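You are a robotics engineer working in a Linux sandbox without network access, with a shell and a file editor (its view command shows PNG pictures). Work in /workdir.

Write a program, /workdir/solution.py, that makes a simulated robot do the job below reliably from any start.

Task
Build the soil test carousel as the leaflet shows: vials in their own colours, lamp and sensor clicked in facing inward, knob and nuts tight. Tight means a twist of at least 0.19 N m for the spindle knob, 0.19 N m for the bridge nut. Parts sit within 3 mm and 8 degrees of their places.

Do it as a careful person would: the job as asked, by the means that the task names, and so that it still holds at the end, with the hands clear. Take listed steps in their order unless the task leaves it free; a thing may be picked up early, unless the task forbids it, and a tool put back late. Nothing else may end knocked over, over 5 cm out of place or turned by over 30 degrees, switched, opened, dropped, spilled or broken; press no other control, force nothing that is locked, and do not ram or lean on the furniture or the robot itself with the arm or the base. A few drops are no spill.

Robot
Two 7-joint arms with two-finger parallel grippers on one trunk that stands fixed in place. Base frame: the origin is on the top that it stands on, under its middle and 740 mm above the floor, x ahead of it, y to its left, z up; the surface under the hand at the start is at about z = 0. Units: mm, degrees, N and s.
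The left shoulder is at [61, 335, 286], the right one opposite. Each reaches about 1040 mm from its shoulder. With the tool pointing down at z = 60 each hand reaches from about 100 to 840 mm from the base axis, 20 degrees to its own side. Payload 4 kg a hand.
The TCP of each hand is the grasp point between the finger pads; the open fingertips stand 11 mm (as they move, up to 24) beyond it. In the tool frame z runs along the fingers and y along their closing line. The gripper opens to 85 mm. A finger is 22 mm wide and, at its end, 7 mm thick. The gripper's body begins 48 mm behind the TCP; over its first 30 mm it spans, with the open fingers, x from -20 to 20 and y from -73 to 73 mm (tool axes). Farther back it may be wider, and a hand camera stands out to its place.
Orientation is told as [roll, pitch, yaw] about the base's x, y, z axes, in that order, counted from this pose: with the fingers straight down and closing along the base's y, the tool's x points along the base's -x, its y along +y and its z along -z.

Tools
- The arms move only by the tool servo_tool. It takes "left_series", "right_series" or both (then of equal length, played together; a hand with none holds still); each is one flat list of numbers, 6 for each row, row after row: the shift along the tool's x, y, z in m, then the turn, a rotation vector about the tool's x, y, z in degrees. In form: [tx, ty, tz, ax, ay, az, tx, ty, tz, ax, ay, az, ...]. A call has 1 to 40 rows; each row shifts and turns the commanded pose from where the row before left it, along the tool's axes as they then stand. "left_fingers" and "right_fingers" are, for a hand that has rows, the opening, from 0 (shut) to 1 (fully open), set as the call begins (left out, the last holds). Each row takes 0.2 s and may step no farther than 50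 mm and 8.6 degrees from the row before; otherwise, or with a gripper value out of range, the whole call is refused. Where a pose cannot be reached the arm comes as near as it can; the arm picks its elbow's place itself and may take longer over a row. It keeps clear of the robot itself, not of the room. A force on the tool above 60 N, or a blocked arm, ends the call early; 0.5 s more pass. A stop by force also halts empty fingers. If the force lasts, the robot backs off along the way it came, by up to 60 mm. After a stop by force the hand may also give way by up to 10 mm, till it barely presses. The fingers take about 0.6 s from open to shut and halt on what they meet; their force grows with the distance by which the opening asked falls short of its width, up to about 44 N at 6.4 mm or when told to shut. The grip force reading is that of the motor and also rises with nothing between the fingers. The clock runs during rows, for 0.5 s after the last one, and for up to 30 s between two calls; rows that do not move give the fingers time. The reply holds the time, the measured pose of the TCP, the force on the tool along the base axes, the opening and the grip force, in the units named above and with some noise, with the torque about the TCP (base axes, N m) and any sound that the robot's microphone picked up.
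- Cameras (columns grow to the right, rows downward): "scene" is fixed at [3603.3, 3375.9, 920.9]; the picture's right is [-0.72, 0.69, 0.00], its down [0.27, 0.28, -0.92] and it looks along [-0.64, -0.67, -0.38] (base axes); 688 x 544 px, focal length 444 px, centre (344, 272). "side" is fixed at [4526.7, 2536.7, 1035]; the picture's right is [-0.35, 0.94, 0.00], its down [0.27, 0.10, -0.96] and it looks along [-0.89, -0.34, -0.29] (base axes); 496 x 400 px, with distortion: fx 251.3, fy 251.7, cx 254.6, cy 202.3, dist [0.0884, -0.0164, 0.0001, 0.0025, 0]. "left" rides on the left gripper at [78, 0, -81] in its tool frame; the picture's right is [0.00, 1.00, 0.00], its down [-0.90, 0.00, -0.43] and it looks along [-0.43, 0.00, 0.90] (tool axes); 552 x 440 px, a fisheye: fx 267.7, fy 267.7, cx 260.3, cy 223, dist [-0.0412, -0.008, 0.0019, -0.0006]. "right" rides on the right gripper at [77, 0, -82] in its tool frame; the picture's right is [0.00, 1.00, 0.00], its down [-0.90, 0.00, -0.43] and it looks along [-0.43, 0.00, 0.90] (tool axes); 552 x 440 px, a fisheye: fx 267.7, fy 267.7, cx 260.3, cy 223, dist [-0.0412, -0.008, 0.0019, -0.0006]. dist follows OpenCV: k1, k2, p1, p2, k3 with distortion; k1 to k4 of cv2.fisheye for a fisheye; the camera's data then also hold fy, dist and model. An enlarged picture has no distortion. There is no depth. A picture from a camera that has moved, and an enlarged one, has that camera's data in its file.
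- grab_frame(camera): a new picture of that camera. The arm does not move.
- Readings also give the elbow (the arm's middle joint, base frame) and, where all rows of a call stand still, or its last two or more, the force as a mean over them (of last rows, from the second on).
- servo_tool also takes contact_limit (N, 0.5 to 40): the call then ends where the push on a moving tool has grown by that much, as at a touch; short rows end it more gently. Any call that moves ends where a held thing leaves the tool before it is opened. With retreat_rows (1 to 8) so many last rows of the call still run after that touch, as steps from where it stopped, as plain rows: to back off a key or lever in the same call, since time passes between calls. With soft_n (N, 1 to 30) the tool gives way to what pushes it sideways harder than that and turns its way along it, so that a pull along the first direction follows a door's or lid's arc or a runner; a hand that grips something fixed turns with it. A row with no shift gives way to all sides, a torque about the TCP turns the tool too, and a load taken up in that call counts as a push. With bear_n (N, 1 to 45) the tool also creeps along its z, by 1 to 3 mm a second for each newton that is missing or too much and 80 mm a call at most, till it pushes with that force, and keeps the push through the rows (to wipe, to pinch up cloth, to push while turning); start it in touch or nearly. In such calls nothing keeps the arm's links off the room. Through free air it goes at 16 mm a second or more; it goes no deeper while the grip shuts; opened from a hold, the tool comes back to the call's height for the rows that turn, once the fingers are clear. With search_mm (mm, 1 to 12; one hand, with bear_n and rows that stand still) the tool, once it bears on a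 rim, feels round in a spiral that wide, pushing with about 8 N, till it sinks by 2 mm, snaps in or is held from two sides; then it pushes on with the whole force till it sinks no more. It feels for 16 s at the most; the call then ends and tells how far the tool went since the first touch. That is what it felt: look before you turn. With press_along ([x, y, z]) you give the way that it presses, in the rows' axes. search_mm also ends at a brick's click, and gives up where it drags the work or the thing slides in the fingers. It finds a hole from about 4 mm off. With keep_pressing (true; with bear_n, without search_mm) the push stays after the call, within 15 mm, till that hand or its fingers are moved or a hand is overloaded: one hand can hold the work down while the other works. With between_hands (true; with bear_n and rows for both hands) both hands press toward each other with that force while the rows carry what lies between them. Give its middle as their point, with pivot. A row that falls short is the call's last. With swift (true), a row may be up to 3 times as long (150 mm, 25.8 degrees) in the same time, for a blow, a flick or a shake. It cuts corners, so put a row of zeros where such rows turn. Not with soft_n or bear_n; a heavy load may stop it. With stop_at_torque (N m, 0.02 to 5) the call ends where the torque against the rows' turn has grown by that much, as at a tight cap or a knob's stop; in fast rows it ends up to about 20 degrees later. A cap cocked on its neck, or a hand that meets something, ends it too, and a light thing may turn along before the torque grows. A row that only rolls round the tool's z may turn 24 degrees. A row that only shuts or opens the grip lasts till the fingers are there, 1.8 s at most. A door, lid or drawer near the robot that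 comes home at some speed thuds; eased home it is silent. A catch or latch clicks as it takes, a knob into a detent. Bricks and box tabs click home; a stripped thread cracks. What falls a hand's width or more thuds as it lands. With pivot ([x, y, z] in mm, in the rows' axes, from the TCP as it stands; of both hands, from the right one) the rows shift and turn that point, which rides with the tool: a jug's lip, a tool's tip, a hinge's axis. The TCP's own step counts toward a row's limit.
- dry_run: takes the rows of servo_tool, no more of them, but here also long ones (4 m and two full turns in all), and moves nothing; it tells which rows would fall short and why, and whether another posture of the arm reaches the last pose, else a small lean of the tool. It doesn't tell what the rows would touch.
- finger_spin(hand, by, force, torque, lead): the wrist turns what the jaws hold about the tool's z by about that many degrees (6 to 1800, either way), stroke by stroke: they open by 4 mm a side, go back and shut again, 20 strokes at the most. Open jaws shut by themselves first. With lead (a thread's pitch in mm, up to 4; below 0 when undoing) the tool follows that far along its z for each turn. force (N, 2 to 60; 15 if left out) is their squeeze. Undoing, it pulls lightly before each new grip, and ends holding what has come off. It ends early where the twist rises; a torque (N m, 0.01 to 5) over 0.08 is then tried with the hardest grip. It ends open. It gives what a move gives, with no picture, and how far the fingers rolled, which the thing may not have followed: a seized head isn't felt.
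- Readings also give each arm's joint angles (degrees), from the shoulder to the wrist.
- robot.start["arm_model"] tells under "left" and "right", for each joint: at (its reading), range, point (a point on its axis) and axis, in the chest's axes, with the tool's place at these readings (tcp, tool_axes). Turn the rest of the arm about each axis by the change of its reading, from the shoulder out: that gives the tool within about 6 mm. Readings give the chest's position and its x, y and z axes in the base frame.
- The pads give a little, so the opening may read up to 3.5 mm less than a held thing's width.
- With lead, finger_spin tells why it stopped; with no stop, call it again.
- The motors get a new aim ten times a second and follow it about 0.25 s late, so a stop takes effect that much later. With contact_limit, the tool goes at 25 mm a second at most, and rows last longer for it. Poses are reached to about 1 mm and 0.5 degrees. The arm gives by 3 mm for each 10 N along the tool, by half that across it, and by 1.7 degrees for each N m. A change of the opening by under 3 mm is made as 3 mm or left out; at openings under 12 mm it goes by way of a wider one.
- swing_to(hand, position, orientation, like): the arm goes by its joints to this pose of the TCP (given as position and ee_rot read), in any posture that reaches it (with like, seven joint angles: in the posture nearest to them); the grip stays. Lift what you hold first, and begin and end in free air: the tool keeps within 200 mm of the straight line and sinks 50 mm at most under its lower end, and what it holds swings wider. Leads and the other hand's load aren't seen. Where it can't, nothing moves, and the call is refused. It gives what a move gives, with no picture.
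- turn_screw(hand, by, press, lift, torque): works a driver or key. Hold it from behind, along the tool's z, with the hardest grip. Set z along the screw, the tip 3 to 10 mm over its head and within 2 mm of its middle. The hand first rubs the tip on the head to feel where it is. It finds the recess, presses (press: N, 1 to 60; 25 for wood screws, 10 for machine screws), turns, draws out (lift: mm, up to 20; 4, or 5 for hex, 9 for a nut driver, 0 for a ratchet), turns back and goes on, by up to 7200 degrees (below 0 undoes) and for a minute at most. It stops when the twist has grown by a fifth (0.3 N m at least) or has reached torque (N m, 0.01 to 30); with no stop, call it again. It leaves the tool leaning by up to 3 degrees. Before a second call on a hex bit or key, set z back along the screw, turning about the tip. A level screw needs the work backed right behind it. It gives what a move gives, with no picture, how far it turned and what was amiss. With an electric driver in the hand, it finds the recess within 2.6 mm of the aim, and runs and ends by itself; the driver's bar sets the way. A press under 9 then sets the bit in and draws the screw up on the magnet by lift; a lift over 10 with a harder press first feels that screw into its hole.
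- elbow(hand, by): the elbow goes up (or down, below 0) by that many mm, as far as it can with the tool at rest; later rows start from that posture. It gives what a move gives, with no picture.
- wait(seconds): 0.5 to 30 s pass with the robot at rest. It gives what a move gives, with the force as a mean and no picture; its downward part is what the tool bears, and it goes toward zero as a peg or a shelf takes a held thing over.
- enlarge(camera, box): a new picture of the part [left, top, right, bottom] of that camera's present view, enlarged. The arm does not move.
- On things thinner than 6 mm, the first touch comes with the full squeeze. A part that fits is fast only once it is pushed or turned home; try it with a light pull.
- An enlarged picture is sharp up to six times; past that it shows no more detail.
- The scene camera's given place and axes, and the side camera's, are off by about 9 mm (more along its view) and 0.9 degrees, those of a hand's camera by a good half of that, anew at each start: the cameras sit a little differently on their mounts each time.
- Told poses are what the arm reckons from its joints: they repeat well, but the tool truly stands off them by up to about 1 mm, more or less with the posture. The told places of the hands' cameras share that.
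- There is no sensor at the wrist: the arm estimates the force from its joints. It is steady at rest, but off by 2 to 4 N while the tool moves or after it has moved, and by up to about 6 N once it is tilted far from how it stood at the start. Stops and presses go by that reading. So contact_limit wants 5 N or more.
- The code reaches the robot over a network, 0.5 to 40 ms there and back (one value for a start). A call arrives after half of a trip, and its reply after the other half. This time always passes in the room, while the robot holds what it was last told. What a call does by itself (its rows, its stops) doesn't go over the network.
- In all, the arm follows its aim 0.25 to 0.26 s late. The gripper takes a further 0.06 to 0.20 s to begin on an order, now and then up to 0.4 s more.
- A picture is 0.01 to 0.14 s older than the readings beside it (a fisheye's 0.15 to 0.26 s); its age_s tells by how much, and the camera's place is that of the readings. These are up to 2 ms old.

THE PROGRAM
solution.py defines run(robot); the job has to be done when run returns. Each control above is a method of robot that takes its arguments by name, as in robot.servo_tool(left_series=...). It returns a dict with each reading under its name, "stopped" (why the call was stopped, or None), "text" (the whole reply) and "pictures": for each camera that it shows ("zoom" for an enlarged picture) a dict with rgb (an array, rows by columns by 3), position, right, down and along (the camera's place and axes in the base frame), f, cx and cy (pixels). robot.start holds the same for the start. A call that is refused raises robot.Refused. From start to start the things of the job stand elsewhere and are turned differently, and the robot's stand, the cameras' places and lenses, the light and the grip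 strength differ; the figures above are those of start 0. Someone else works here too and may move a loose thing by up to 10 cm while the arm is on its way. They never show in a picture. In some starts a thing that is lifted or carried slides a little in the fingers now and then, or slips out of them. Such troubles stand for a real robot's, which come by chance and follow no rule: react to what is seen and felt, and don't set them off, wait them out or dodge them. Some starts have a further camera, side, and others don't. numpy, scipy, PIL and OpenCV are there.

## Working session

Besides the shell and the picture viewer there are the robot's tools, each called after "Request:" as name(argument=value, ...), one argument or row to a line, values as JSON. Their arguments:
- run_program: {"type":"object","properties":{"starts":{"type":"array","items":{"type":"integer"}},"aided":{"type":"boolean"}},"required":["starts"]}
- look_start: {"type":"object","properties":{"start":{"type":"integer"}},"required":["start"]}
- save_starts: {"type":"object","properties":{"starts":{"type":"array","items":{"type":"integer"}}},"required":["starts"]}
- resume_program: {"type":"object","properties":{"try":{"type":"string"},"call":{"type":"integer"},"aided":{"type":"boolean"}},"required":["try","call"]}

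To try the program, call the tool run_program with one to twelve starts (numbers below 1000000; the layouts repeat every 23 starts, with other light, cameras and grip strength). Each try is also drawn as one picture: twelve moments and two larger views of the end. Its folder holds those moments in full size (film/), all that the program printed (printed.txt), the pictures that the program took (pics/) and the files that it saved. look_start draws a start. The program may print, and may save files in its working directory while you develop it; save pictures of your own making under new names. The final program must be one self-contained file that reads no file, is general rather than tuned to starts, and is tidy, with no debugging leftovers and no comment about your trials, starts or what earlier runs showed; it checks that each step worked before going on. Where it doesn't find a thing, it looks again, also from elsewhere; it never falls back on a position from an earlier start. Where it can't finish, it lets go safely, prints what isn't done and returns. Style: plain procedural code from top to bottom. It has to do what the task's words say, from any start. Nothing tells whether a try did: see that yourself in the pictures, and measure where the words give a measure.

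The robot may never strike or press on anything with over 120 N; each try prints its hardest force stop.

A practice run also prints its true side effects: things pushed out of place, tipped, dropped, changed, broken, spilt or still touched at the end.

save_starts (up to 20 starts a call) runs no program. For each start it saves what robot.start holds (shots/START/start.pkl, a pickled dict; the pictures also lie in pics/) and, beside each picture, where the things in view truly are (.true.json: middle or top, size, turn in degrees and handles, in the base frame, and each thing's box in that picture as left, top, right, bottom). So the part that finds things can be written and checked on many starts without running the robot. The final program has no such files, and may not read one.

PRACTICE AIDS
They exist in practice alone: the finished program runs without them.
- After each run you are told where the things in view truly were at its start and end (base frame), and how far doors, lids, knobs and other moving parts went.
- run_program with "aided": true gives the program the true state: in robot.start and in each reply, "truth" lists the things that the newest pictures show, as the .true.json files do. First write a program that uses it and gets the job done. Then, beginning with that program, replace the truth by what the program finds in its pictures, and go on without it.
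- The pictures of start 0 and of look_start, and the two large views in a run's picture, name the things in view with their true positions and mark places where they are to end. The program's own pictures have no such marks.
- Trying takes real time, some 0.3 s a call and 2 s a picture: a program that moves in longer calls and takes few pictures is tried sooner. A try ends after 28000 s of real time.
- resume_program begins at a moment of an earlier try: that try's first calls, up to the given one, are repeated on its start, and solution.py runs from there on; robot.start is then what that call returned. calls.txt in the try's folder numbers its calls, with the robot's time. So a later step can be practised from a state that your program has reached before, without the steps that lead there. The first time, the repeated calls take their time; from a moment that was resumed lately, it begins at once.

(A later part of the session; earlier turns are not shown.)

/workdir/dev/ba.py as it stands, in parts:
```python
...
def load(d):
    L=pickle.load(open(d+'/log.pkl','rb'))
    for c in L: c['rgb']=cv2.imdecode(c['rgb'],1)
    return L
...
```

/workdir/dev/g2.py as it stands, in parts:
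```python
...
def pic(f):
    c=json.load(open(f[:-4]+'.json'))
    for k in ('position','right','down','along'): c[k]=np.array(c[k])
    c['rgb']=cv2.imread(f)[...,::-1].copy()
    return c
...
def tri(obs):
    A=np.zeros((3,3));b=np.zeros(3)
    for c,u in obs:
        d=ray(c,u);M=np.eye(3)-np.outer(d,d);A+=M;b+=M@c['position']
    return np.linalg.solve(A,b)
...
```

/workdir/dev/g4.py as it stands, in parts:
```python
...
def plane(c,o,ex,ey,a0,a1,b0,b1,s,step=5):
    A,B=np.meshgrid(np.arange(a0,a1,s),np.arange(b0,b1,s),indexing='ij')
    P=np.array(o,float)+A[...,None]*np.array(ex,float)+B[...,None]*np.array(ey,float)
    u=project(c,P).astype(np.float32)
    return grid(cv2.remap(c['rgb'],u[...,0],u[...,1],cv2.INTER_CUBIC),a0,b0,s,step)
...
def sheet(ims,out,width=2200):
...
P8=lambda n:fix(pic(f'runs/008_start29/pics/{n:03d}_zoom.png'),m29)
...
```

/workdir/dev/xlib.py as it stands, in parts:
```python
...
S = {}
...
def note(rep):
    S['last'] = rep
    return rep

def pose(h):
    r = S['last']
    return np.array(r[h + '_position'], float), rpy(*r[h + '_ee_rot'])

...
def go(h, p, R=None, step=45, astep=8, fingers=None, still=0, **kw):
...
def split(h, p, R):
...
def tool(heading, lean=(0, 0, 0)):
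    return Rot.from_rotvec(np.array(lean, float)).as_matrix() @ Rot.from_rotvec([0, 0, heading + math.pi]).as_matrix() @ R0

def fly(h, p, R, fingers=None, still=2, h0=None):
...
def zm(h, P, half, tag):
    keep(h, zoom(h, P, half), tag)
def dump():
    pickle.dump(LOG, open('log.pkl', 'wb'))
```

View /workdir/pics/m.png

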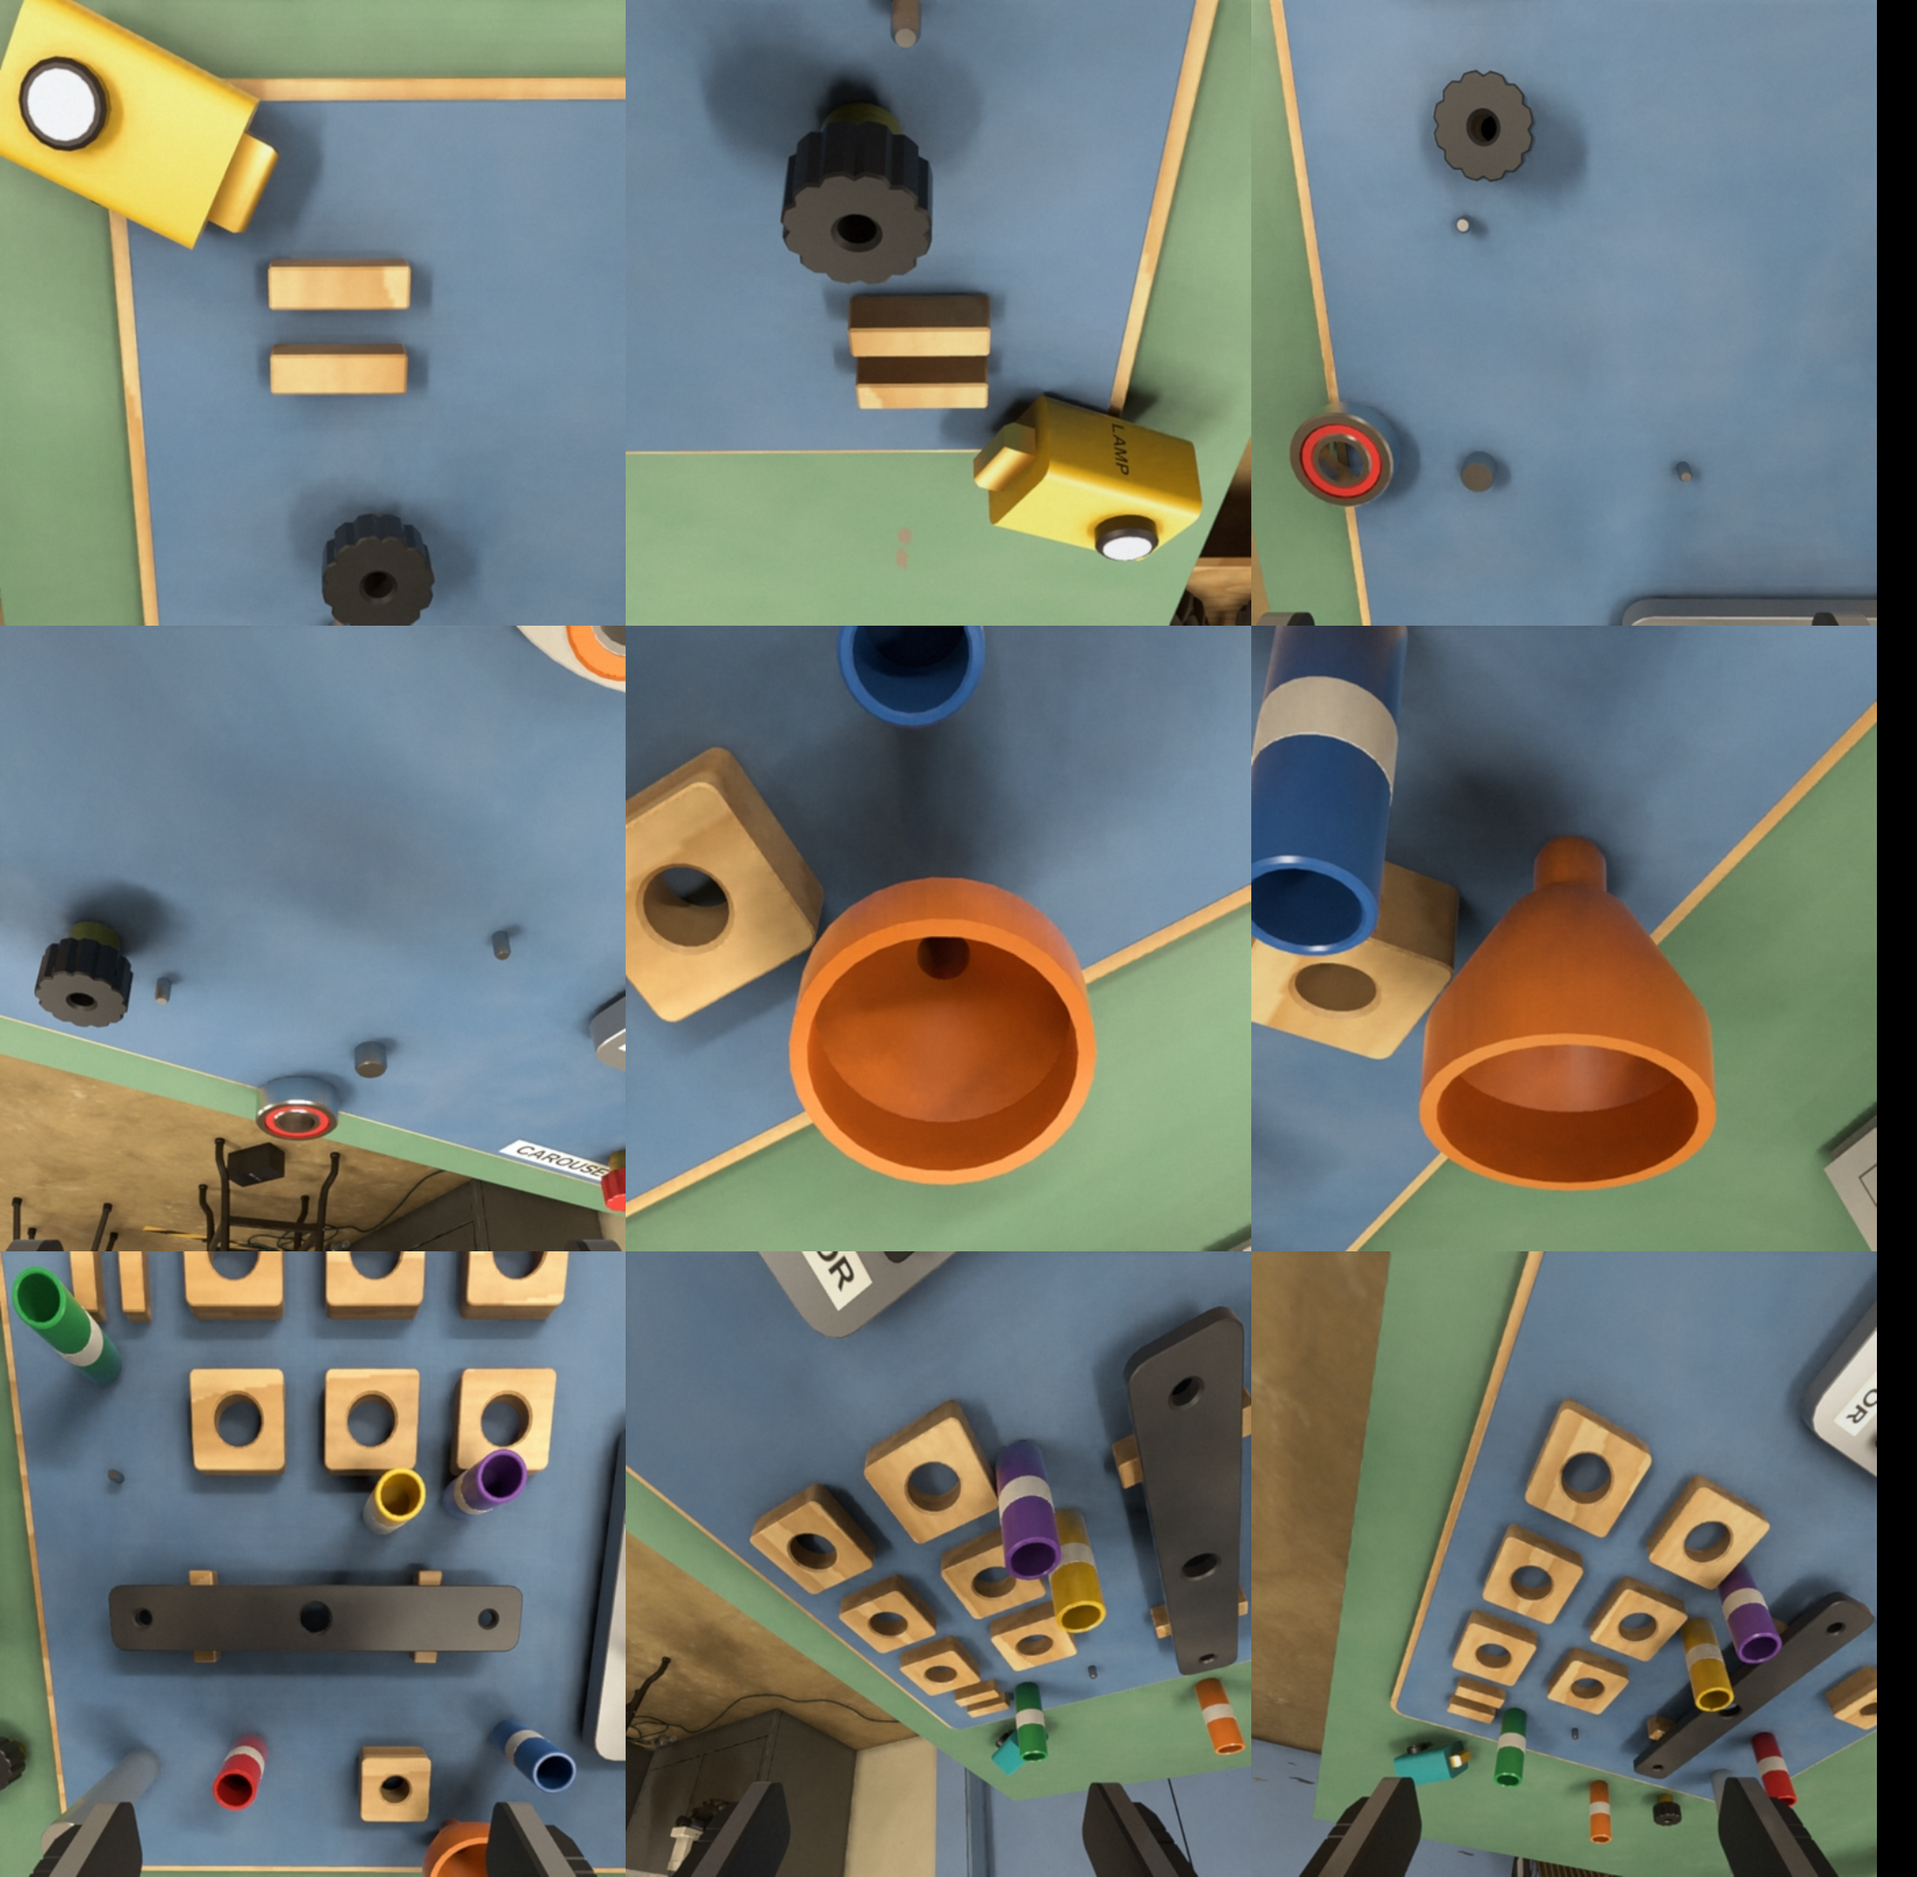

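```bash
cd /workdir; cat > dev/g6.py <<'E'
from g4 import *
F=lambda n,k='zoom':fix(pic(f'runs/008_start29/pics/{n:03d}_{k}.png'),m29)
def U(col,row,u,v): return (np.array([u,v])*2200/1945-np.array([col,row])*718)/1.3
K0=np.array([487.5,0,0])
def t(*obs): print((tri([(F(n),U(c,r,u,v)) for n,c,r,u,v in obs])-K0).round(1))
# rails top corners
t((68,0,0,272,271),(72,1,0,1005,361))
t((68,0,0,275,399),(72,1,0,1004,333))
t((68,0,0,275,399),(72,1,0,1004,333))
print('rails')
t((68,0,0,272,271),(72,1,0,1002,414))
t((68,0,0,412,399),(72,1,0,862,333))
print('pins')
t((87,2,0,1484,228),(93,0,1,165,1013))
t((87,2,0,1499,480),(93,0,1,376,1079))
t((87,2,0,1711,483),(93,0,1,510,968))
t((108,0,2,119,1499),(119,1,2,1109,1699),(122,2,2,1598,1761))
print('funnel holder')
t((99,1,1,695,917),(101,2,1,1352,1000),(108,0,2,401,1814))
print('racks')
t((108,0,2,513,1439),(119,1,2,946,1497),(122,2,2,1733,1563))
t((108,0,2,378,1439),(119,1,2,1009,1602),(122,2,2,1661,1648))
t((108,0,2,242,1439),(119,1,2,1049,1668),(122,2,2,1611,1712))
t((119,1,2,823,1572),(122,2,2,1609,1499))
t((119,1,2,902,1646),(122,2,2,1556,1603))
t((119,1,2,954,1698),(122,2,2,1513,1679))
print('bridge holes')
t((108,0,2,495,1641),(119,1,2,1203,1411),(122,2,2,1862,1651))
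t((108,0,2,320,1641),(119,1,2,1217,1588))
t((108,0,2,145,1641),(119,1,2,1225,1682),(122,2,2,1683,1793))
ims=[plane(F(108),K0+[0,0,27],[1,0,0],[0,1,0],-110,150,110,350,0.33,10),
plane(F(68),K0+[0,0,19],[1,0,0],[0,1,0],100,190,-370,-270,0.15,5),
plane(F(122),K0+[0,0,19],[1,0,0],[0,1,0],100,190,270,370,0.15,5),
plane(F(99),K0+[0,0,27],[1,0,0],[0,1,0],-115,-65,160,210,0.1,5),
plane(F(108),K0+[0,0,11],[1,0,0],[0,1,0],-150,150,110,370,0.4,10),
plane(F(87),K0+[0,0,11],[1,0,0],[0,1,0],100,190,-200,-100,0.15,5),
]
sheet(ims,'pics/m.png')
E
python3 dev/g6.py
```

```text
[ 138.1 -321.     8.4]
[ 137.2 -296.    21.7]
[ 137.2 -296.    21.7]
rails
[ 137.3 -323.6   21.8]
[ 107.7 -295.9   21.5]
pins
[ 121.8 -229.    18.8]
[ 122.  -150.    17.8]
[  52.3 -150.    19.9]
[ 47.  313.4  17.6]
funnel holder
[-92.5 190.1  28.5]
racks
[ 66.6 149.3  21.3]
[ 67.2 204.4  21.9]
[ 67.2 259.   22.8]
[126.6 149.9  22.6]
[125.8 204.   22.2]
[127.4 260.5  21.4]
bridge holes
[-12.5 154.7  33.6]
[-12.3 227.7  34.2]
[-12.3 300.8  33.9]
```

View /workdir/pics/m.png

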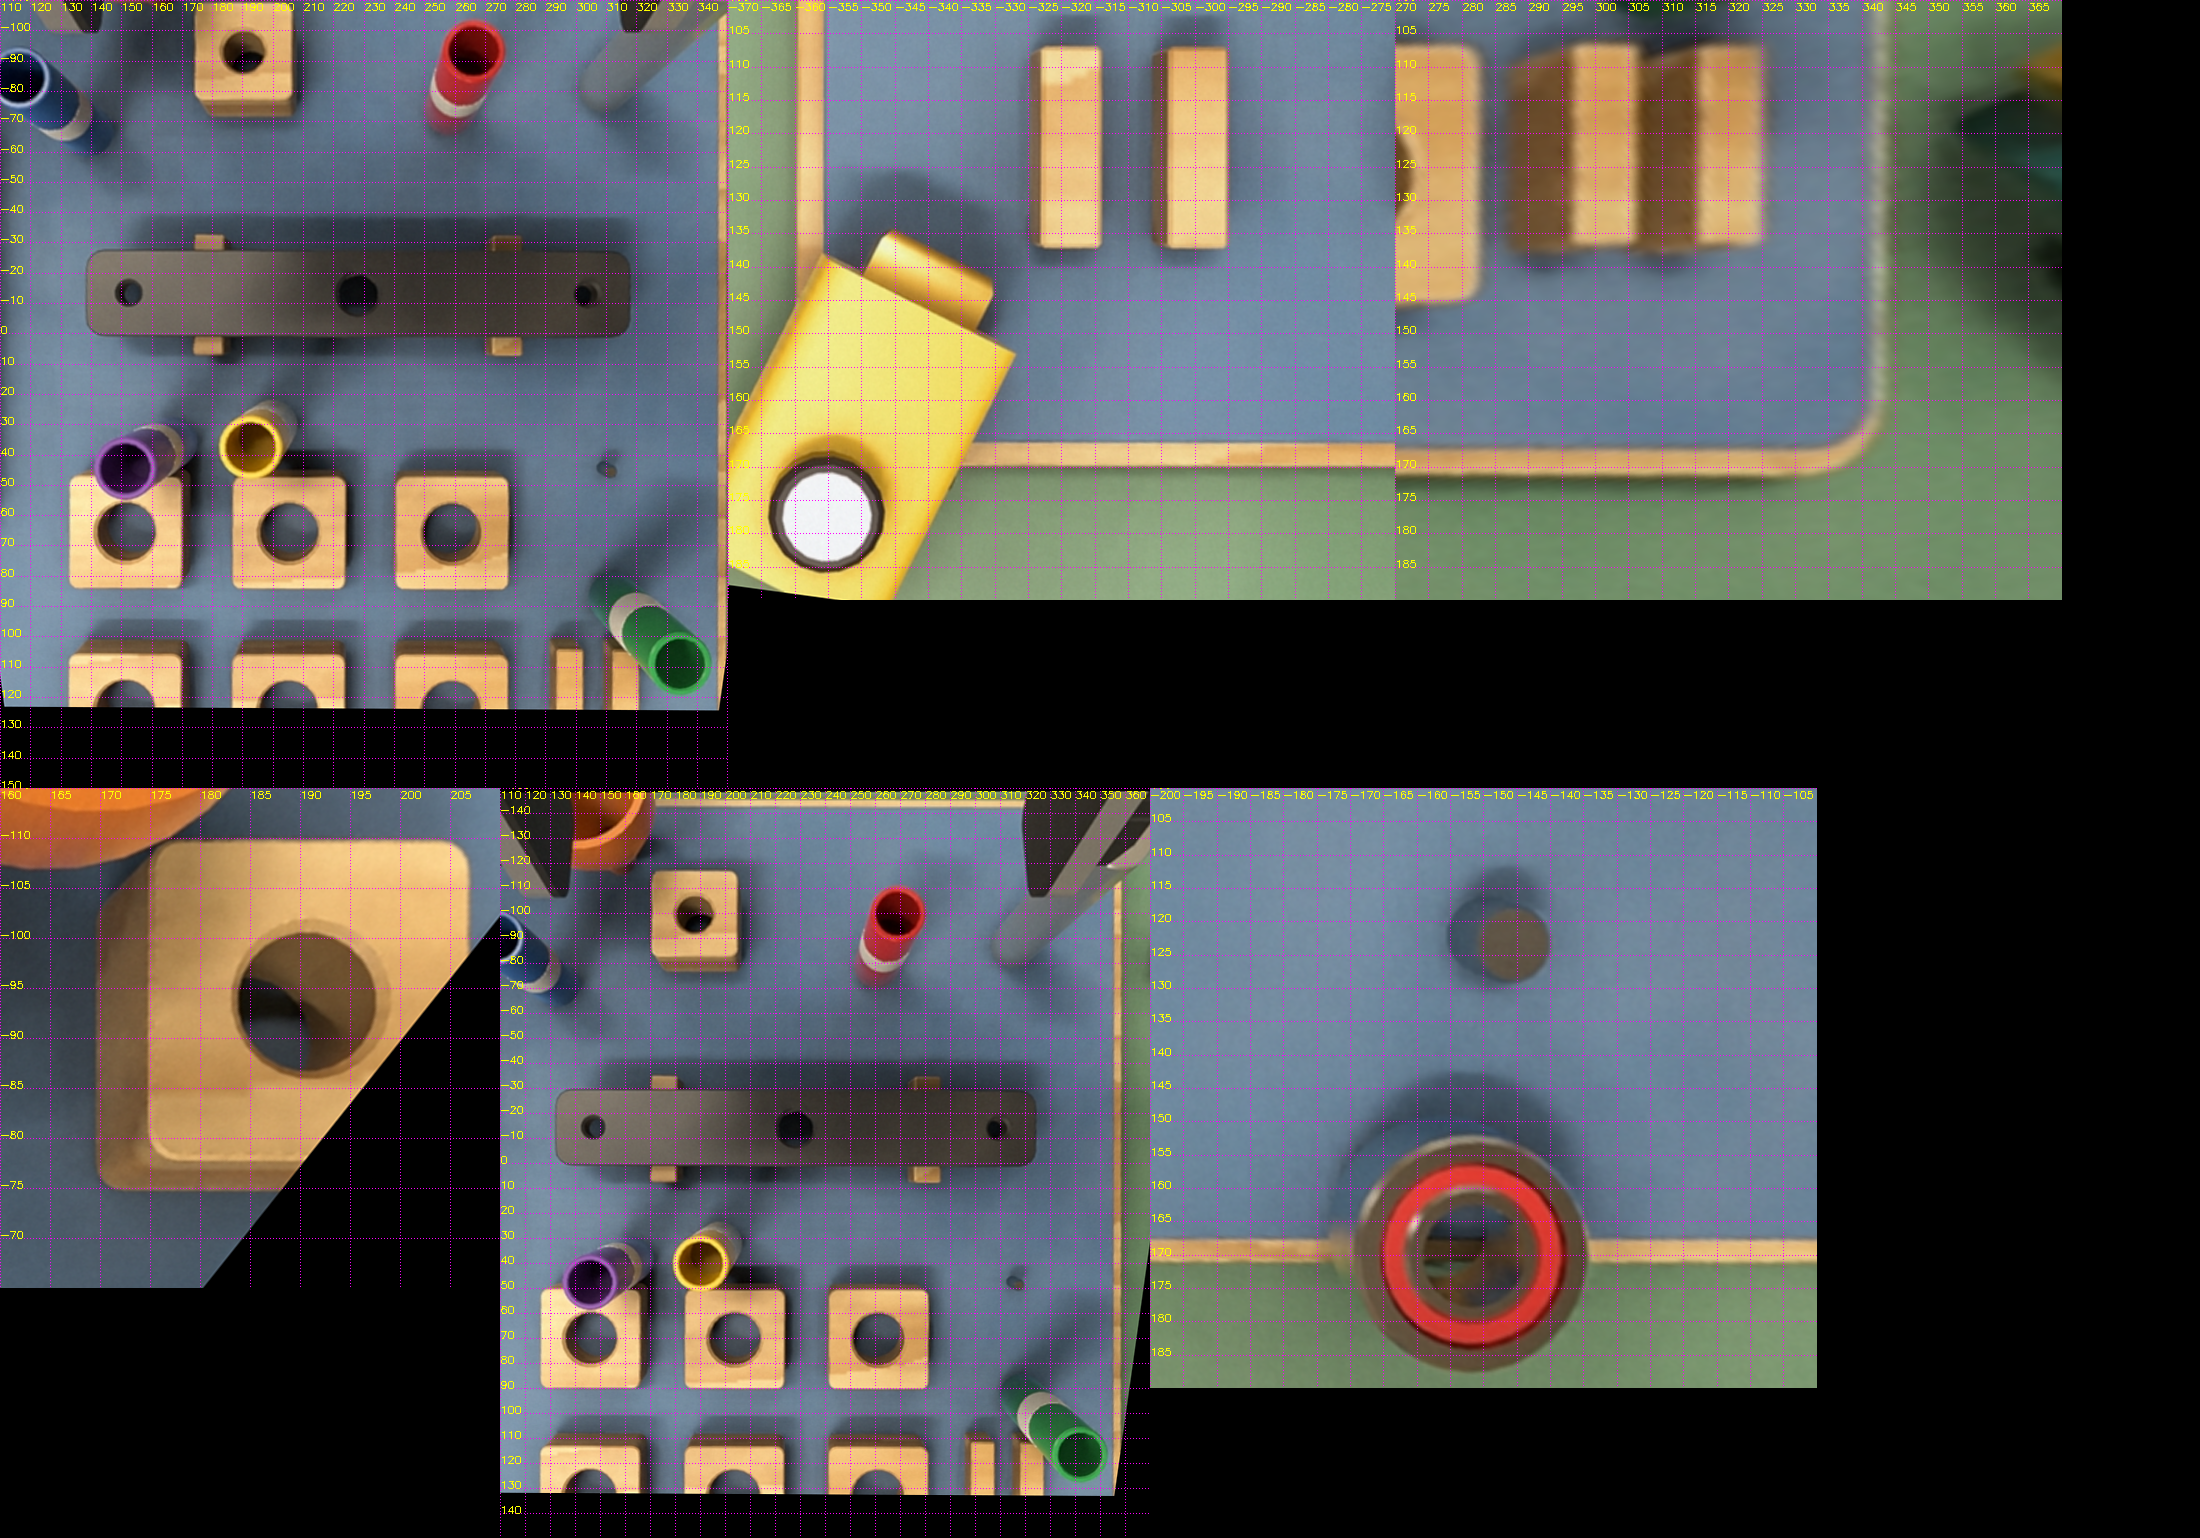

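```bash
cd /workdir
python3 -c "
import json,glob
T={}
for f in glob.glob('shots/6/pics/*.true.json'):
    for t in json.load(open(f))['things']: T[t['name']]=t
for t in T.values(): print({k:v for k,v in t.items() if k not in('box',)})
"; python3 -c "
import json
print(json.load(open('/workdir/start0/pics/000_right.json')))"; ls start0 start0/pics
```

```text
{'name': 'spindle bearing', 'centre': [654.0, -157.0, 17.0], 'size': [33.0, 33.0, 12.0], 'yaw': 4.0, 'tilt': 0, 'foot_top_z': [11.0, 23.0]}
{'name': 'vial carousel', 'centre': [413.0, -206.0, 35.0], 'size': [110.0, 110.0, 48.0], 'yaw': -21.0, 'tilt': 0, 'foot_top_z': [11.0, 59.0]}
{'name': 'red vial', 'centre': [409.0, 260.0, 37.0], 'size': [18.0, 18.0, 52.0], 'yaw': 157.0, 'tilt': 0, 'foot_top_z': [11.0, 63.0]}
{'name': 'orange vial', 'centre': [470.0, 394.0, 26.0], 'size': [18.0, 18.0, 52.0], 'yaw': -177.0, 'tilt': 0, 'foot_top_z': [0.0, 52.0]}
{'name': 'yellow vial', 'centre': [520.0, 198.0, 37.0], 'size': [18.0, 18.0, 52.0], 'yaw': 92.0, 'tilt': 0, 'foot_top_z': [11.0, 63.0]}
{'name': 'green vial', 'centre': [580.0, 318.0, 37.0], 'size': [18.0, 18.0, 52.0], 'yaw': -115.0, 'tilt': 0, 'foot_top_z': [11.0, 63.0]}
{'name': 'blue vial', 'centre': [417.0, 133.0, 37.0], 'size': [18.0, 18.0, 52.0], 'yaw': 94.0, 'tilt': 0, 'foot_top_z': [11.0, 63.0]}
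{'name': 'purple vial', 'centre': [526.0, 163.0, 37.0], 'size': [18.0, 18.0, 52.0], 'yaw': -149.0, 'tilt': 0, 'foot_top_z': [11.0, 63.0]}
{'name': 'long spacer', 'centre': [400.0, 315.0, 52.0], 'size': [18.0, 18.0, 81.0], 'yaw': 90.0, 'tilt': 0, 'foot_top_z': [11.0, 92.0]}
{'name': 'funnel bridge', 'centre': [475.0, 228.0, 29.0], 'size': [176.0, 28.0, 8.0], 'yaw': 90.0, 'tilt': 0, 'foot_top_z': [25.0, 33.0]}
{'name': 'feed funnel', 'centre': [367.0, 158.0, 37.0], 'size': [44.0, 44.0, 52.0], 'yaw': -178.0, 'tilt': 0, 'foot_top_z': [11.0, 63.0]}
{'name': 'spindle knob', 'centre': [625.0, 6.0, 23.0], 'size': [25.0, 25.0, 24.0], 'yaw': -46.0, 'tilt': 0, 'foot_top_z': [11.0, 35.0]}
{'name': 'test lamp', 'centre': [649.0, -351.0, 26.0], 'size': [29.0, 30.0, 52.0], 'yaw': -64.0, 'tilt': 90, 'foot_top_z': [11.0, 40.0]}
{'name': 'colour sensor', 'centre': [616.0, 396.0, 16.0], 'size': [29.0, 30.0, 52.0], 'yaw': 136.0, 'tilt': 90, 'foot_top_z': [-5.0, 37.0]}
{'name': 'bridge nut', 'centre': [601.0, -255.0, 23.0], 'size': [25.0, 25.0, 24.0], 'yaw': -33.0, 'tilt': 0, 'foot_top_z': [11.0, 35.0]}
{'position': [298.7, 13.1, 400.1], 'right': [0.0015, 1.0, 0.0001], 'down': [0.9024, -0.0014, 0.431], 'along': [0.431, -0.0006, -0.9024], 'f': 267.7, 'cx': 260.3, 'cy': 223.0, 'fy': 267.7, 'dist': [-0.0412, -0.008, 0.0019, -0.0006], 'model': 'fisheye', 'age_s': 0.191}
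start0:
pics

start0/pics:
000_left.json
000_left.png
000_right.json
000_right.png
000_scene.json
000_scene.png
000_side.json
000_side.png
```

```bash
cd /workdir; python3 dev/g6.py >/dev/null; cat > dev/g7.py <<'E'
from g4 import *
ims=[plane(P8(22),[413,-206,11+20],[1,0,0],[0,1,0],-60,60,-60,60,0.16,10),cv2.resize(P8(28)['rgb'],None,fx=1.35,fy=1.35)]
sheet(ims,'pics/m.png',1520)
E
python3 dev/g7.py
```

```text
(no output)
```

View /workdir/pics/m.png

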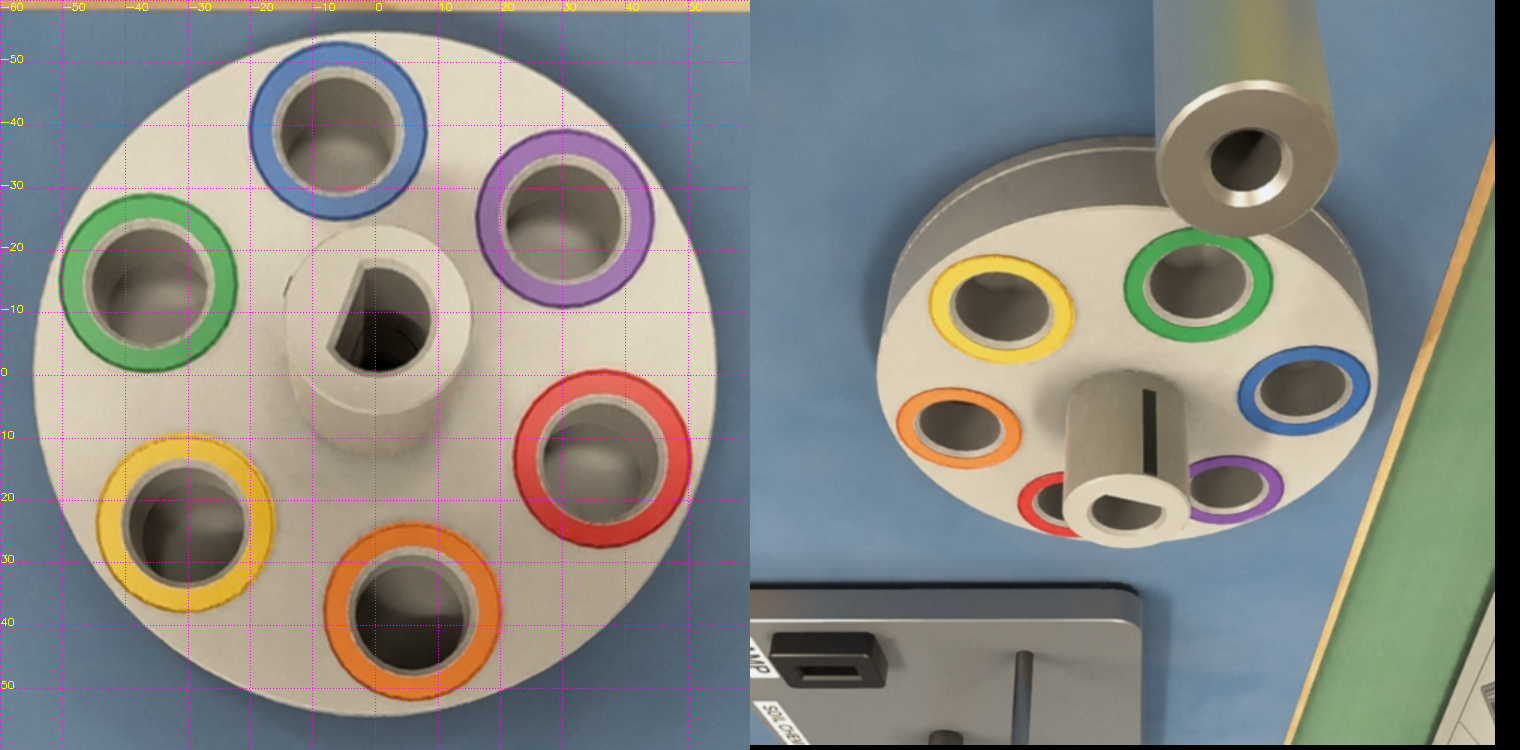

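```bash
cd /workdir; cat > dev/x6.py <<'E'

r = math.radians
K0 = np.array([487.5, 0, 0])
def tip(w): return 11 + math.sqrt(57.5**2 - (37 - (85.4 - w) / 2)**2) - 44
def say(h, tag):
    q = S['last']
    print(tag, 't', q['time_s'], q[h + '_position'], q[h + '_ee_rot'], 'F', q[h + '_ft_force'], 'w', q[h + '_width'], 'g', q[h + '_grip_force'], q['stopped'] or '')
    extra = [l for l in q['text'].split('\n') if not l.startswith(('left_', 'right_', 'chest', 'time_s'))]
    if extra: print('   TEXT', ' | '.join(extra)[:600])
def settle(h, p, R):
    for i in range(3):
        if np.linalg.norm(pose(h)[0] - p) < 0.3: break
        go(h, p, R, still=1)
def over(h, p, R, fingers=None, z=200):
    p0, Ra = pose(h)
    fly(h, [p0[0], p0[1], max(p0[2], z)], Ra, still=0)
    fly(h, [p[0], p[1], z], R, still=0, fingers=fingers)
    fly(h, p, R)
    settle(h, p, R)
def pick(h, x, y, ztip, hd, w, tag):
    R = tool(r(hd)); p = np.array([x, y, ztip + tip(w)])
    over(h, p + [0, 0, 60], R, w + 16)
    go(h, p, R, step=15, still=1); settle(h, p, R)
    go(h, p, R, fingers=0, still=4); say(h, 'grip ' + tag)
    go(h, p + [0, 0, 100], R, step=25, still=1); say(h, 'lifted')
    zm(h, pose(h)[0] + [0, 0, -25], 50, 'hand ' + tag)
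def put(h, x, y, z0, z1, hd, w, tag, lim=12):
    R = tool(r(hd)); p = np.array([K0[0] + x, K0[1] + y, z0 + tip(w)])
    over(h, p, R); say(h, 'hover ' + tag)
    zm(h, pose(h)[0] + [0, 0, -45], 70, 'hover ' + tag)
    go(h, [p[0], p[1], z1 + tip(w)], R, step=5, contact_limit=lim); say(h, 'down')
    print('   tip z', round(pose(h)[0][2] - tip(w), 1))
def leave(h, w, tag, P):
    p, R = pose(h)
    go(h, p, R, fingers=w + 12, still=3); say(h, 'open')
    go(h, [p[0], p[1], 190], R, step=20, still=2)
    zm(h, K0 + P, 70, 'after ' + tag)
def spin(h, tag):
    for i in range(3):
        note(S['robot'].finger_spin(hand=h, by=1800, force=15, torque=0.3, lead=1.0)); say(h, 'spin ' + tag)
        if 'twist' in S['last']['text'].lower(): break

def run(robot):
    S['robot'] = robot
    note(robot.start)
    h = 'right'
    fly(h, [500, -200, 250], tool(r(-90)))
    pick(h, 654, -157, 12.5, -90, 33.4, 'bearing')
    put(h, 0, 0, 100, 20, -90, 33.4, 'bearing')
    leave(h, 33.4, 'bearing', [0, 0, 40])
    pick(h, 413, -206, 39, -111.7 - 90 + 180, 26.4, 'carousel')
    put(h, 0, 0, 128, 60, 90, 26.4, 'carousel')
    leave(h, 26.4, 'carousel', [0, 0, 60])
    pick(h, 625, 6, 22, -90, 25, 'knob')
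    put(h, 0, 0, 112, 90, -90, 25, 'knob', 6)
    spin(h, 'knob')
    leave(h, 25, 'knob', [0, 0, 80])
    pick(h, 417, 133, 43, 0, 17.5, 'blue')
    put(h, 19.5, -33.8, 100, 60, -60, 17.5, 'blue')
    leave(h, 17.5, 'blue', [20, -30, 80])
    pick(h, 400, -315, 70, -90, 18, 'spacer')
    put(h, -38.8, -73.7, 190, 75, -90, 18, 'spacer')
    leave(h, 18, 'spacer', [-39, -74, 80])
    pick(h, 400, 315, 70, 0, 18, 'spacer')
    put(h, -38.8, 73.7, 190, 75, 90, 18, 'spacer')
    leave(h, 18, 'spacer', [-39, 74, 80])
    pick(h, 475, 228, 22, 90, 28, 'bridge')
    put(h, -38.8, 0, 126, 95, 90, 28, 'bridge')
    leave(h, 28, 'bridge', [-39, 0, 110])
    pick(h, 601, -255, 22, -90, 25, 'nut')
    put(h, -38.8, -73.7, 140, 120, -90, 25, 'nut', 6)
    spin(h, 'nut')
    leave(h, 25, 'nut', [-39, -74, 120])
    pick(h, 367, 158, 47, 30, 44, 'funnel')
    put(h, -38.8, 0, 156, 130, 90, 44, 'funnel')
    leave(h, 44, 'funnel', [-39, 0, 120])
    dump()
E
cat dev/xlib.py dev/x6.py > solution.py
```

```text
(no output)
```

Request:
run_program(
  starts=[29],
  aided=true,
)

```text
start 29: the program ran to its end; ended at 442 s after 213 calls; force stops 0; side effects: none; picture: runs/009_start29/film.png
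truly, at the start (base frame, mm): spindle bearing middle [654.0, -157.0, 17.0], turned 4.0 degrees; vial carousel middle [413.0, -206.0, 35.0], turned -21.0 degrees; red vial middle [409.0, 260.0, 37.0], turned 157.0 degrees; orange vial middle [470.0, 394.0, 26.0], turned -177.0 degrees; yellow vial middle [520.0, 198.0, 37.0], turned 92.0 degrees; green vial middle [580.0, 318.0, 37.0], turned -115.0 degrees; blue vial middle [417.0, 133.0, 37.0], turned 94.0 degrees; purple vial middle [526.0, 163.0, 37.0], turned -149.0 degrees; long spacer middle [400.0, -315.0, 52.0], turned 90.0 degrees; long spacer middle [400.0, 315.0, 52.0], turned 90.0 degrees; funnel bridge middle [475.0, 228.0, 29.0], turned 90.0 degrees; feed funnel middle [367.0, 158.0, 37.0], turned -178.0 degrees; spindle knob middle [625.0, 6.0, 23.0], turned -46.0 degrees; test lamp middle [649.0, -351.0, 26.0], turned -64.0 degrees; colour sensor middle [616.0, 396.0, 16.0], turned 136.0 degrees; bridge nut middle [601.0, -255.0, 23.0], turned -33.0 degrees
truly, at the end (base frame, mm): spindle bearing middle [488.0, 0.0, 42.0], turned 5.0 degrees; vial carousel middle [488.0, 0.0, 72.0], turned 92.0 degrees; red vial middle [409.0, 260.0, 37.0], turned 157.0 degrees; orange vial middle [470.0, 394.0, 26.0], turned -177.0 degrees; yellow vial middle [520.0, 198.0, 37.0], turned 92.0 degrees; green vial middle [580.0, 318.0, 37.0], turned -115.0 degrees; blue vial middle [508.0, -34.0, 77.0], turned 35.0 degrees; purple vial middle [526.0, 163.0, 37.0], turned -149.0 degrees; long spacer middle [452.0, -165.0, 20.0], turned 179.0 degrees; long spacer middle [400.0, 315.0, 52.0], turned 90.0 degrees; funnel bridge middle [475.0, 228.0, 29.0], turned 90.0 degrees; feed funnel middle [448.0, 1.0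, 78.0], turned -116.0 degrees; spindle knob middle [613.0, 56.0, 23.0], turned -39.0 degrees; test lamp middle [649.0, -351.0, 26.0], turned -64.0 degrees; colour sensor middle [616.0, 396.0, 16.0], turned 136.0 degrees; bridge nut middle [449.0, -74.0, 127.0], turned -32.0 degrees

lifted t 222.3 [601.4, -253.8, 146.0] [0.1, -0.1, 90.0] F [0.6, -1.1, -1.6] w 25.5 g 39.8 
   TEXT right joints allow a turn about the tool's z of: [120.0, -310.0]
hover nut t 228.9 [448.6, -73.2, 164.0] [0.1, 0.0, 90.0] F [0.2, -0.9, 1.0] w 25.5 g 39.5 
   TEXT right joints allow a turn about the tool's z of: [110.0, -350.0]
stopped stopped in row 3 (right hand): the force on the tool changed by as much as was asked; the commanded pose now lies on the row's line, as far along as the tool got
down t 230.1 [448.7, -73.8, 156.8] [0.1, 0.0, 90.0] F [0.6, 0.2, 2.9] w 25.5 g 40.2 stopped in row 3 (right hand): the force on the tool changed by as much as was asked; the commanded pose now lies on the row's line, as far along as the tool got
   TEXT right joints allow a turn about the tool's z of: [110.0, -350.0] | stopped in row 3 (right hand): the force on the tool changed by as much as was asked; the commanded pose now lies on the row's line, as far along as the tool got
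   tip z 132.7
spin nut t 291.7 [448.4, -73.9, 155.2] [0.7, -0.2, 0.0] F [0.7, -0.5, 2.9] w 38.1 g 0.0 
   TEXT fingers rolled: 810.0 | strokes: 6
spin nut t 363.8 [449.0, -73.8, 153.8] [-0.5, -0.5, -0.2] F [-1.1, -0.1, 1.4] w 38.1 g 0.1 
   TEXT fingers rolled: 900.0 | strokes: 6
spin nut t 415.6 [448.7, -73.8, 152.2] [0.0, 0.7, 139.9] F [-0.3, -0.5, 2.2] w 38.1 g 0.0 the twist at the wrist rose to the torque asked for
   TEXT fingers rolled: 450.0 | strokes: 5 | stopped: the twist at the wrist rose to the torque asked for
open t 416.9 [448.7, -73.8, 152.2] [0.0, 0.7, 139.9] F [-0.2, -0.6, 2.2] w 38.1 g 0.1 
   TEXT right joints allow a turn about the tool's z of: [160.0, -300.0]
grip funnel t 431.4 [366.1, 158.1, 69.0] [0.3, 0.1, -150.1] F [1.4, -1.4, 0.3] w 44.0 g 39.4 
   TEXT right joints allow a turn about the tool's z of: [180.0, -240.0]
lifted t 433.2 [367.9, 157.5, 168.4] [-0.2, 0.0, -150.1] F [0.3, -1.1, 0.9] w 44.0 g 39.5 
   TEXT right joints allow a turn about the tool's z of: [180.0, -230.0]
hover funnel t 437.1 [448.6, -0.1, 178.4] [0.1, 0.0, -89.8] F [0.8, -0.2, 0.4] w 44.0 g 39.7 
   TEXT right joints allow a turn about the tool's z of: [270.0, -170.0]
down t 438.9 [448.5, 0.1, 152.0] [0.1, 0.0, -89.8] F [0.5, -0.5, 1.2] w 44.0 g 40.0 
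   TEXT right joints allow a turn about the tool's z of: [270.0, -170.0]
   tip z 129.9
open t 440.4 [448.5, 0.1, 152.0] [0.1, 0.0, -89.8] F [0.5, -0.4, 1.3] w 55.5 g 0.0 
   TEXT right joints allow a turn about the tool's z of: [270.0, -170.0]
```

```bash
cd /workdir; grep -v "joints allow a turn about the tool's z of: [^|]*$" runs/009_start29/printed.txt | cut -c1-230 | head -52
```

```text
grip bearing t 17.2 [653.5, -156.5, 36.9] [0.3, -0.2, 90.1] F [0.4, -0.2, 1.1] w 33.7 g 39.8 
lifted t 18.7 [654.0, -157.5, 136.3] [0.1, 0.1, 90.0] F [-0.6, -0.1, 1.8] w 33.7 g 39.8 
hover bearing t 25.4 [488.1, -0.6, 123.4] [-0.5, -0.1, 90.4] F [1.3, -0.9, -0.1] w 33.7 g 39.5 
stopped stopped in row 6 (right hand): the force on the tool changed by as much as was asked; the commanded pose now lies on the row's line, as far along as the tool got
down t 27.2 [487.7, -0.1, 106.5] [-0.5, -0.1, 90.4] F [-0.4, 0.3, 1.0] w 33.7 g 39.6 stopped in row 6 (right hand): the force on the tool changed by as much as was asked; the commanded pose now lies on the row's line, as far along
   TEXT right joints allow a turn about the tool's z of: [90.0, -350.0] | stopped in row 6 (right hand): the force on the tool changed by as much as was asked; the commanded pose now lies on the row's line, as far along as the too
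   tip z 83.1
open t 28.7 [487.8, 0.0, 106.5] [-0.3, 0.1, 90.1] F [-0.4, 1.0, 0.1] w 45.1 g 0.1 
grip carousel t 43.6 [413.2, -205.9, 62.5] [-0.2, 0.1, 158.2] F [0.8, -0.6, 0.7] w 26.6 g 39.9 
lifted t 45.3 [413.2, -206.5, 164.0] [-0.1, 0.1, 158.2] F [0.3, -2.2, 0.1] w 26.6 g 39.6 
hover carousel t 53.6 [487.7, -0.3, 152.0] [0.2, -0.1, -89.9] F [0.3, -2.0, 0.3] w 26.6 g 40.0 
stopped stopped in row 5 (right hand): the force on the tool changed by as much as was asked; the commanded pose now lies on the row's line, as far along as the tool got
down t 55.0 [487.4, -0.4, 144.1] [0.1, -0.2, -89.9] F [-0.2, -2.0, 1.8] w 26.6 g 40.4 stopped in row 5 (right hand): the force on the tool changed by as much as was asked; the commanded pose now lies on the row's line, as far alon
   TEXT right joints allow a turn about the tool's z of: [270.0, -160.0] | stopped in row 5 (right hand): the force on the tool changed by as much as was asked; the commanded pose now lies on the row's line, as far along as the to
   tip z 120.1
open t 56.5 [487.5, -0.5, 144.2] [-0.3, 0.1, -89.9] F [-0.2, -2.0, 1.6] w 38.1 g 0.1 
grip knob t 73.3 [625.5, 6.1, 46.0] [0.0, 0.1, 89.8] F [0.8, -1.3, 0.8] w 0.0 g 22.5 
lifted t 75.1 [625.1, 5.5, 146.3] [-0.1, 0.1, 90.2] F [1.2, 0.8, 1.8] w 0.0 g 22.4 
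hover knob t 81.4 [487.4, 0.7, 135.4] [0.0, 0.0, 89.8] F [-0.1, 1.0, 16.7] w 0.0 g 29.6 
stopped stopped in row 5 (right hand): the force on the tool changed by as much as was asked; the commanded pose now lies on the row's line, as far along as the tool got
down t 83.2 [487.7, -0.0, 119.7] [0.0, -0.2, 90.0] F [-0.6, -0.4, 4.6] w 0.0 g 22.4 stopped in row 5 (right hand): the force on the tool changed by as much as was asked; the commanded pose now lies on the row's line, as far along 
   TEXT right joints allow a turn about the tool's z of: [90.0, -340.0] | stopped in row 5 (right hand): the force on the tool changed by as much as was asked; the commanded pose now lies on the row's line, as far along as the too
   tip z 95.6
spin knob t 85.2 [487.7, 0.2, 119.7] [0.0, -0.2, 90.0] F [0.3, 0.2, 1.1] w 0.0 g 22.3 the jaws are shut, and hold nothing
   TEXT fingers rolled: 0.0 | strokes: 0 | stopped: the jaws are shut, and hold nothing
spin knob t 87.2 [487.7, 0.2, 119.7] [0.0, -0.2, 90.0] F [0.3, 0.2, 1.2] w 0.0 g 21.7 the jaws are shut, and hold nothing
   TEXT fingers rolled: 0.0 | strokes: 0 | stopped: the jaws are shut, and hold nothing
spin knob t 105.2 [487.9, 1.0, 120.0] [-0.1, 0.0, -150.3] F [0.2, -1.9, 1.5] w 0.0 g 31.8 the grip shut on nothing
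   TEXT fingers rolled: 60.0 | strokes: 1 | stopped: the grip shut on nothing
open t 106.9 [487.9, 1.0, 120.0] [-0.1, 0.0, -150.3] F [0.2, -2.0, 1.5] w 36.6 g 0.0 
grip blue t 120.6 [416.4, 133.2, 67.6] [-0.1, 0.4, 179.7] F [-0.3, -1.5, 1.4] w 17.8 g 39.7 
lifted t 122.1 [416.9, 133.5, 167.4] [0.1, 0.0, -179.9] F [1.2, -1.4, -0.1] w 17.8 g 39.8 
hover blue t 129.1 [507.3, -34.7, 124.6] [-0.3, -0.1, 119.9] F [2.1, -1.0, 1.2] w 17.8 g 39.7 
stopped stopped in row 7 (right hand): the force on the tool changed by as much as was asked; the commanded pose now lies on the row's line, as far along as the tool got
down t 131.1 [507.7, -33.3, 107.2] [-0.2, -0.2, 120.0] F [1.8, -1.6, 1.5] w 17.8 g 40.0 stopped in row 7 (right hand): the force on the tool changed by as much as was asked; the commanded pose now lies on the row's line, as far al
   TEXT right joints allow a turn about the tool's z of: [120.0, -310.0] | stopped in row 7 (right hand): the force on the tool changed by as much as was asked; the commanded pose now lies on the row's line, as far along as the to
   tip z 82.8
open t 132.6 [507.7, -33.3, 107.2] [-0.2, -0.2, 120.0] F [1.9, -1.9, 0.5] w 29.2 g 0.1 
grip spacer t 147.2 [400.0, -314.8, 94.8] [0.3, -0.1, 90.0] F [-0.3, -0.8, 0.4] w 18.1 g 39.6 
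lifted t 148.7 [399.2, -315.5, 194.3] [-0.1, -0.2, 90.1] F [0.9, -1.4, 0.5] w 18.1 g 39.9 
hover spacer t 155.0 [448.9, -74.6, 214.8] [0.1, 0.2, 90.0] F [0.2, -1.6, 1.2] w 18.1 g 39.8 
stopped stopped in row 14 (right hand): the force on the tool changed by as much as was asked; the commanded pose now lies on the row's line, as far along as the tool got
down t 158.4 [451.3, -80.0, 160.1] [0.0, 0.5, 89.6] F [0.6, -0.9, 0.4] w 18.1 g 40.1 stopped in row 14 (right hand): the force on the tool changed by as much as was asked; the commanded pose now lies on the row's line, as far alon
   TEXT right joints allow a turn about the tool's z of: [110.0, -350.0] | stopped in row 14 (right hand): the force on the tool changed by as much as was asked; the commanded pose now lies on the row's line, as far along as the t
   tip z 135.7
open t 159.9 [451.3, -80.0, 160.1] [0.0, 0.5, 89.6] F [0.5, -0.7, 0.7] w 29.6 g 0.1 
grip spacer t 170.7 [415.8, 196.7, 199.0] [0.1, 0.2, 152.7] F [-0.4, -2.0, 1.5] w 0.0 g 32.5 
lifted t 171.4 [415.8, 196.7, 199.0] [0.1, 0.2, 152.7] F [-0.4, -2.0, 1.5] w 0.0 g 31.7 
hover spacer t 179.7 [449.5, 74.3, 214.4] [0.2, -0.2, -90.0] F [0.8, -3.1, 0.0] w 0.0 g 32.0 
stopped stopped in row 16 (right hand): the force on the tool changed by as much as was asked; the commanded pose now lies on the row's line, as far along as the tool got
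down t 183.5 [448.2, 74.5, 148.9] [-0.3, 0.0, -90.0] F [1.8, -0.8, 2.4] w 0.0 g 33.1 stopped in row 16 (right hand): the force on the tool changed by as much as was asked; the commanded pose now lies on the row's line, as far alon
   TEXT right joints allow a turn about the tool's z of: [250.0, -170.0] | stopped in row 16 (right hand): the force on the tool changed by as much as was asked; the commanded pose now lies on the row's line, as far along as the t
```

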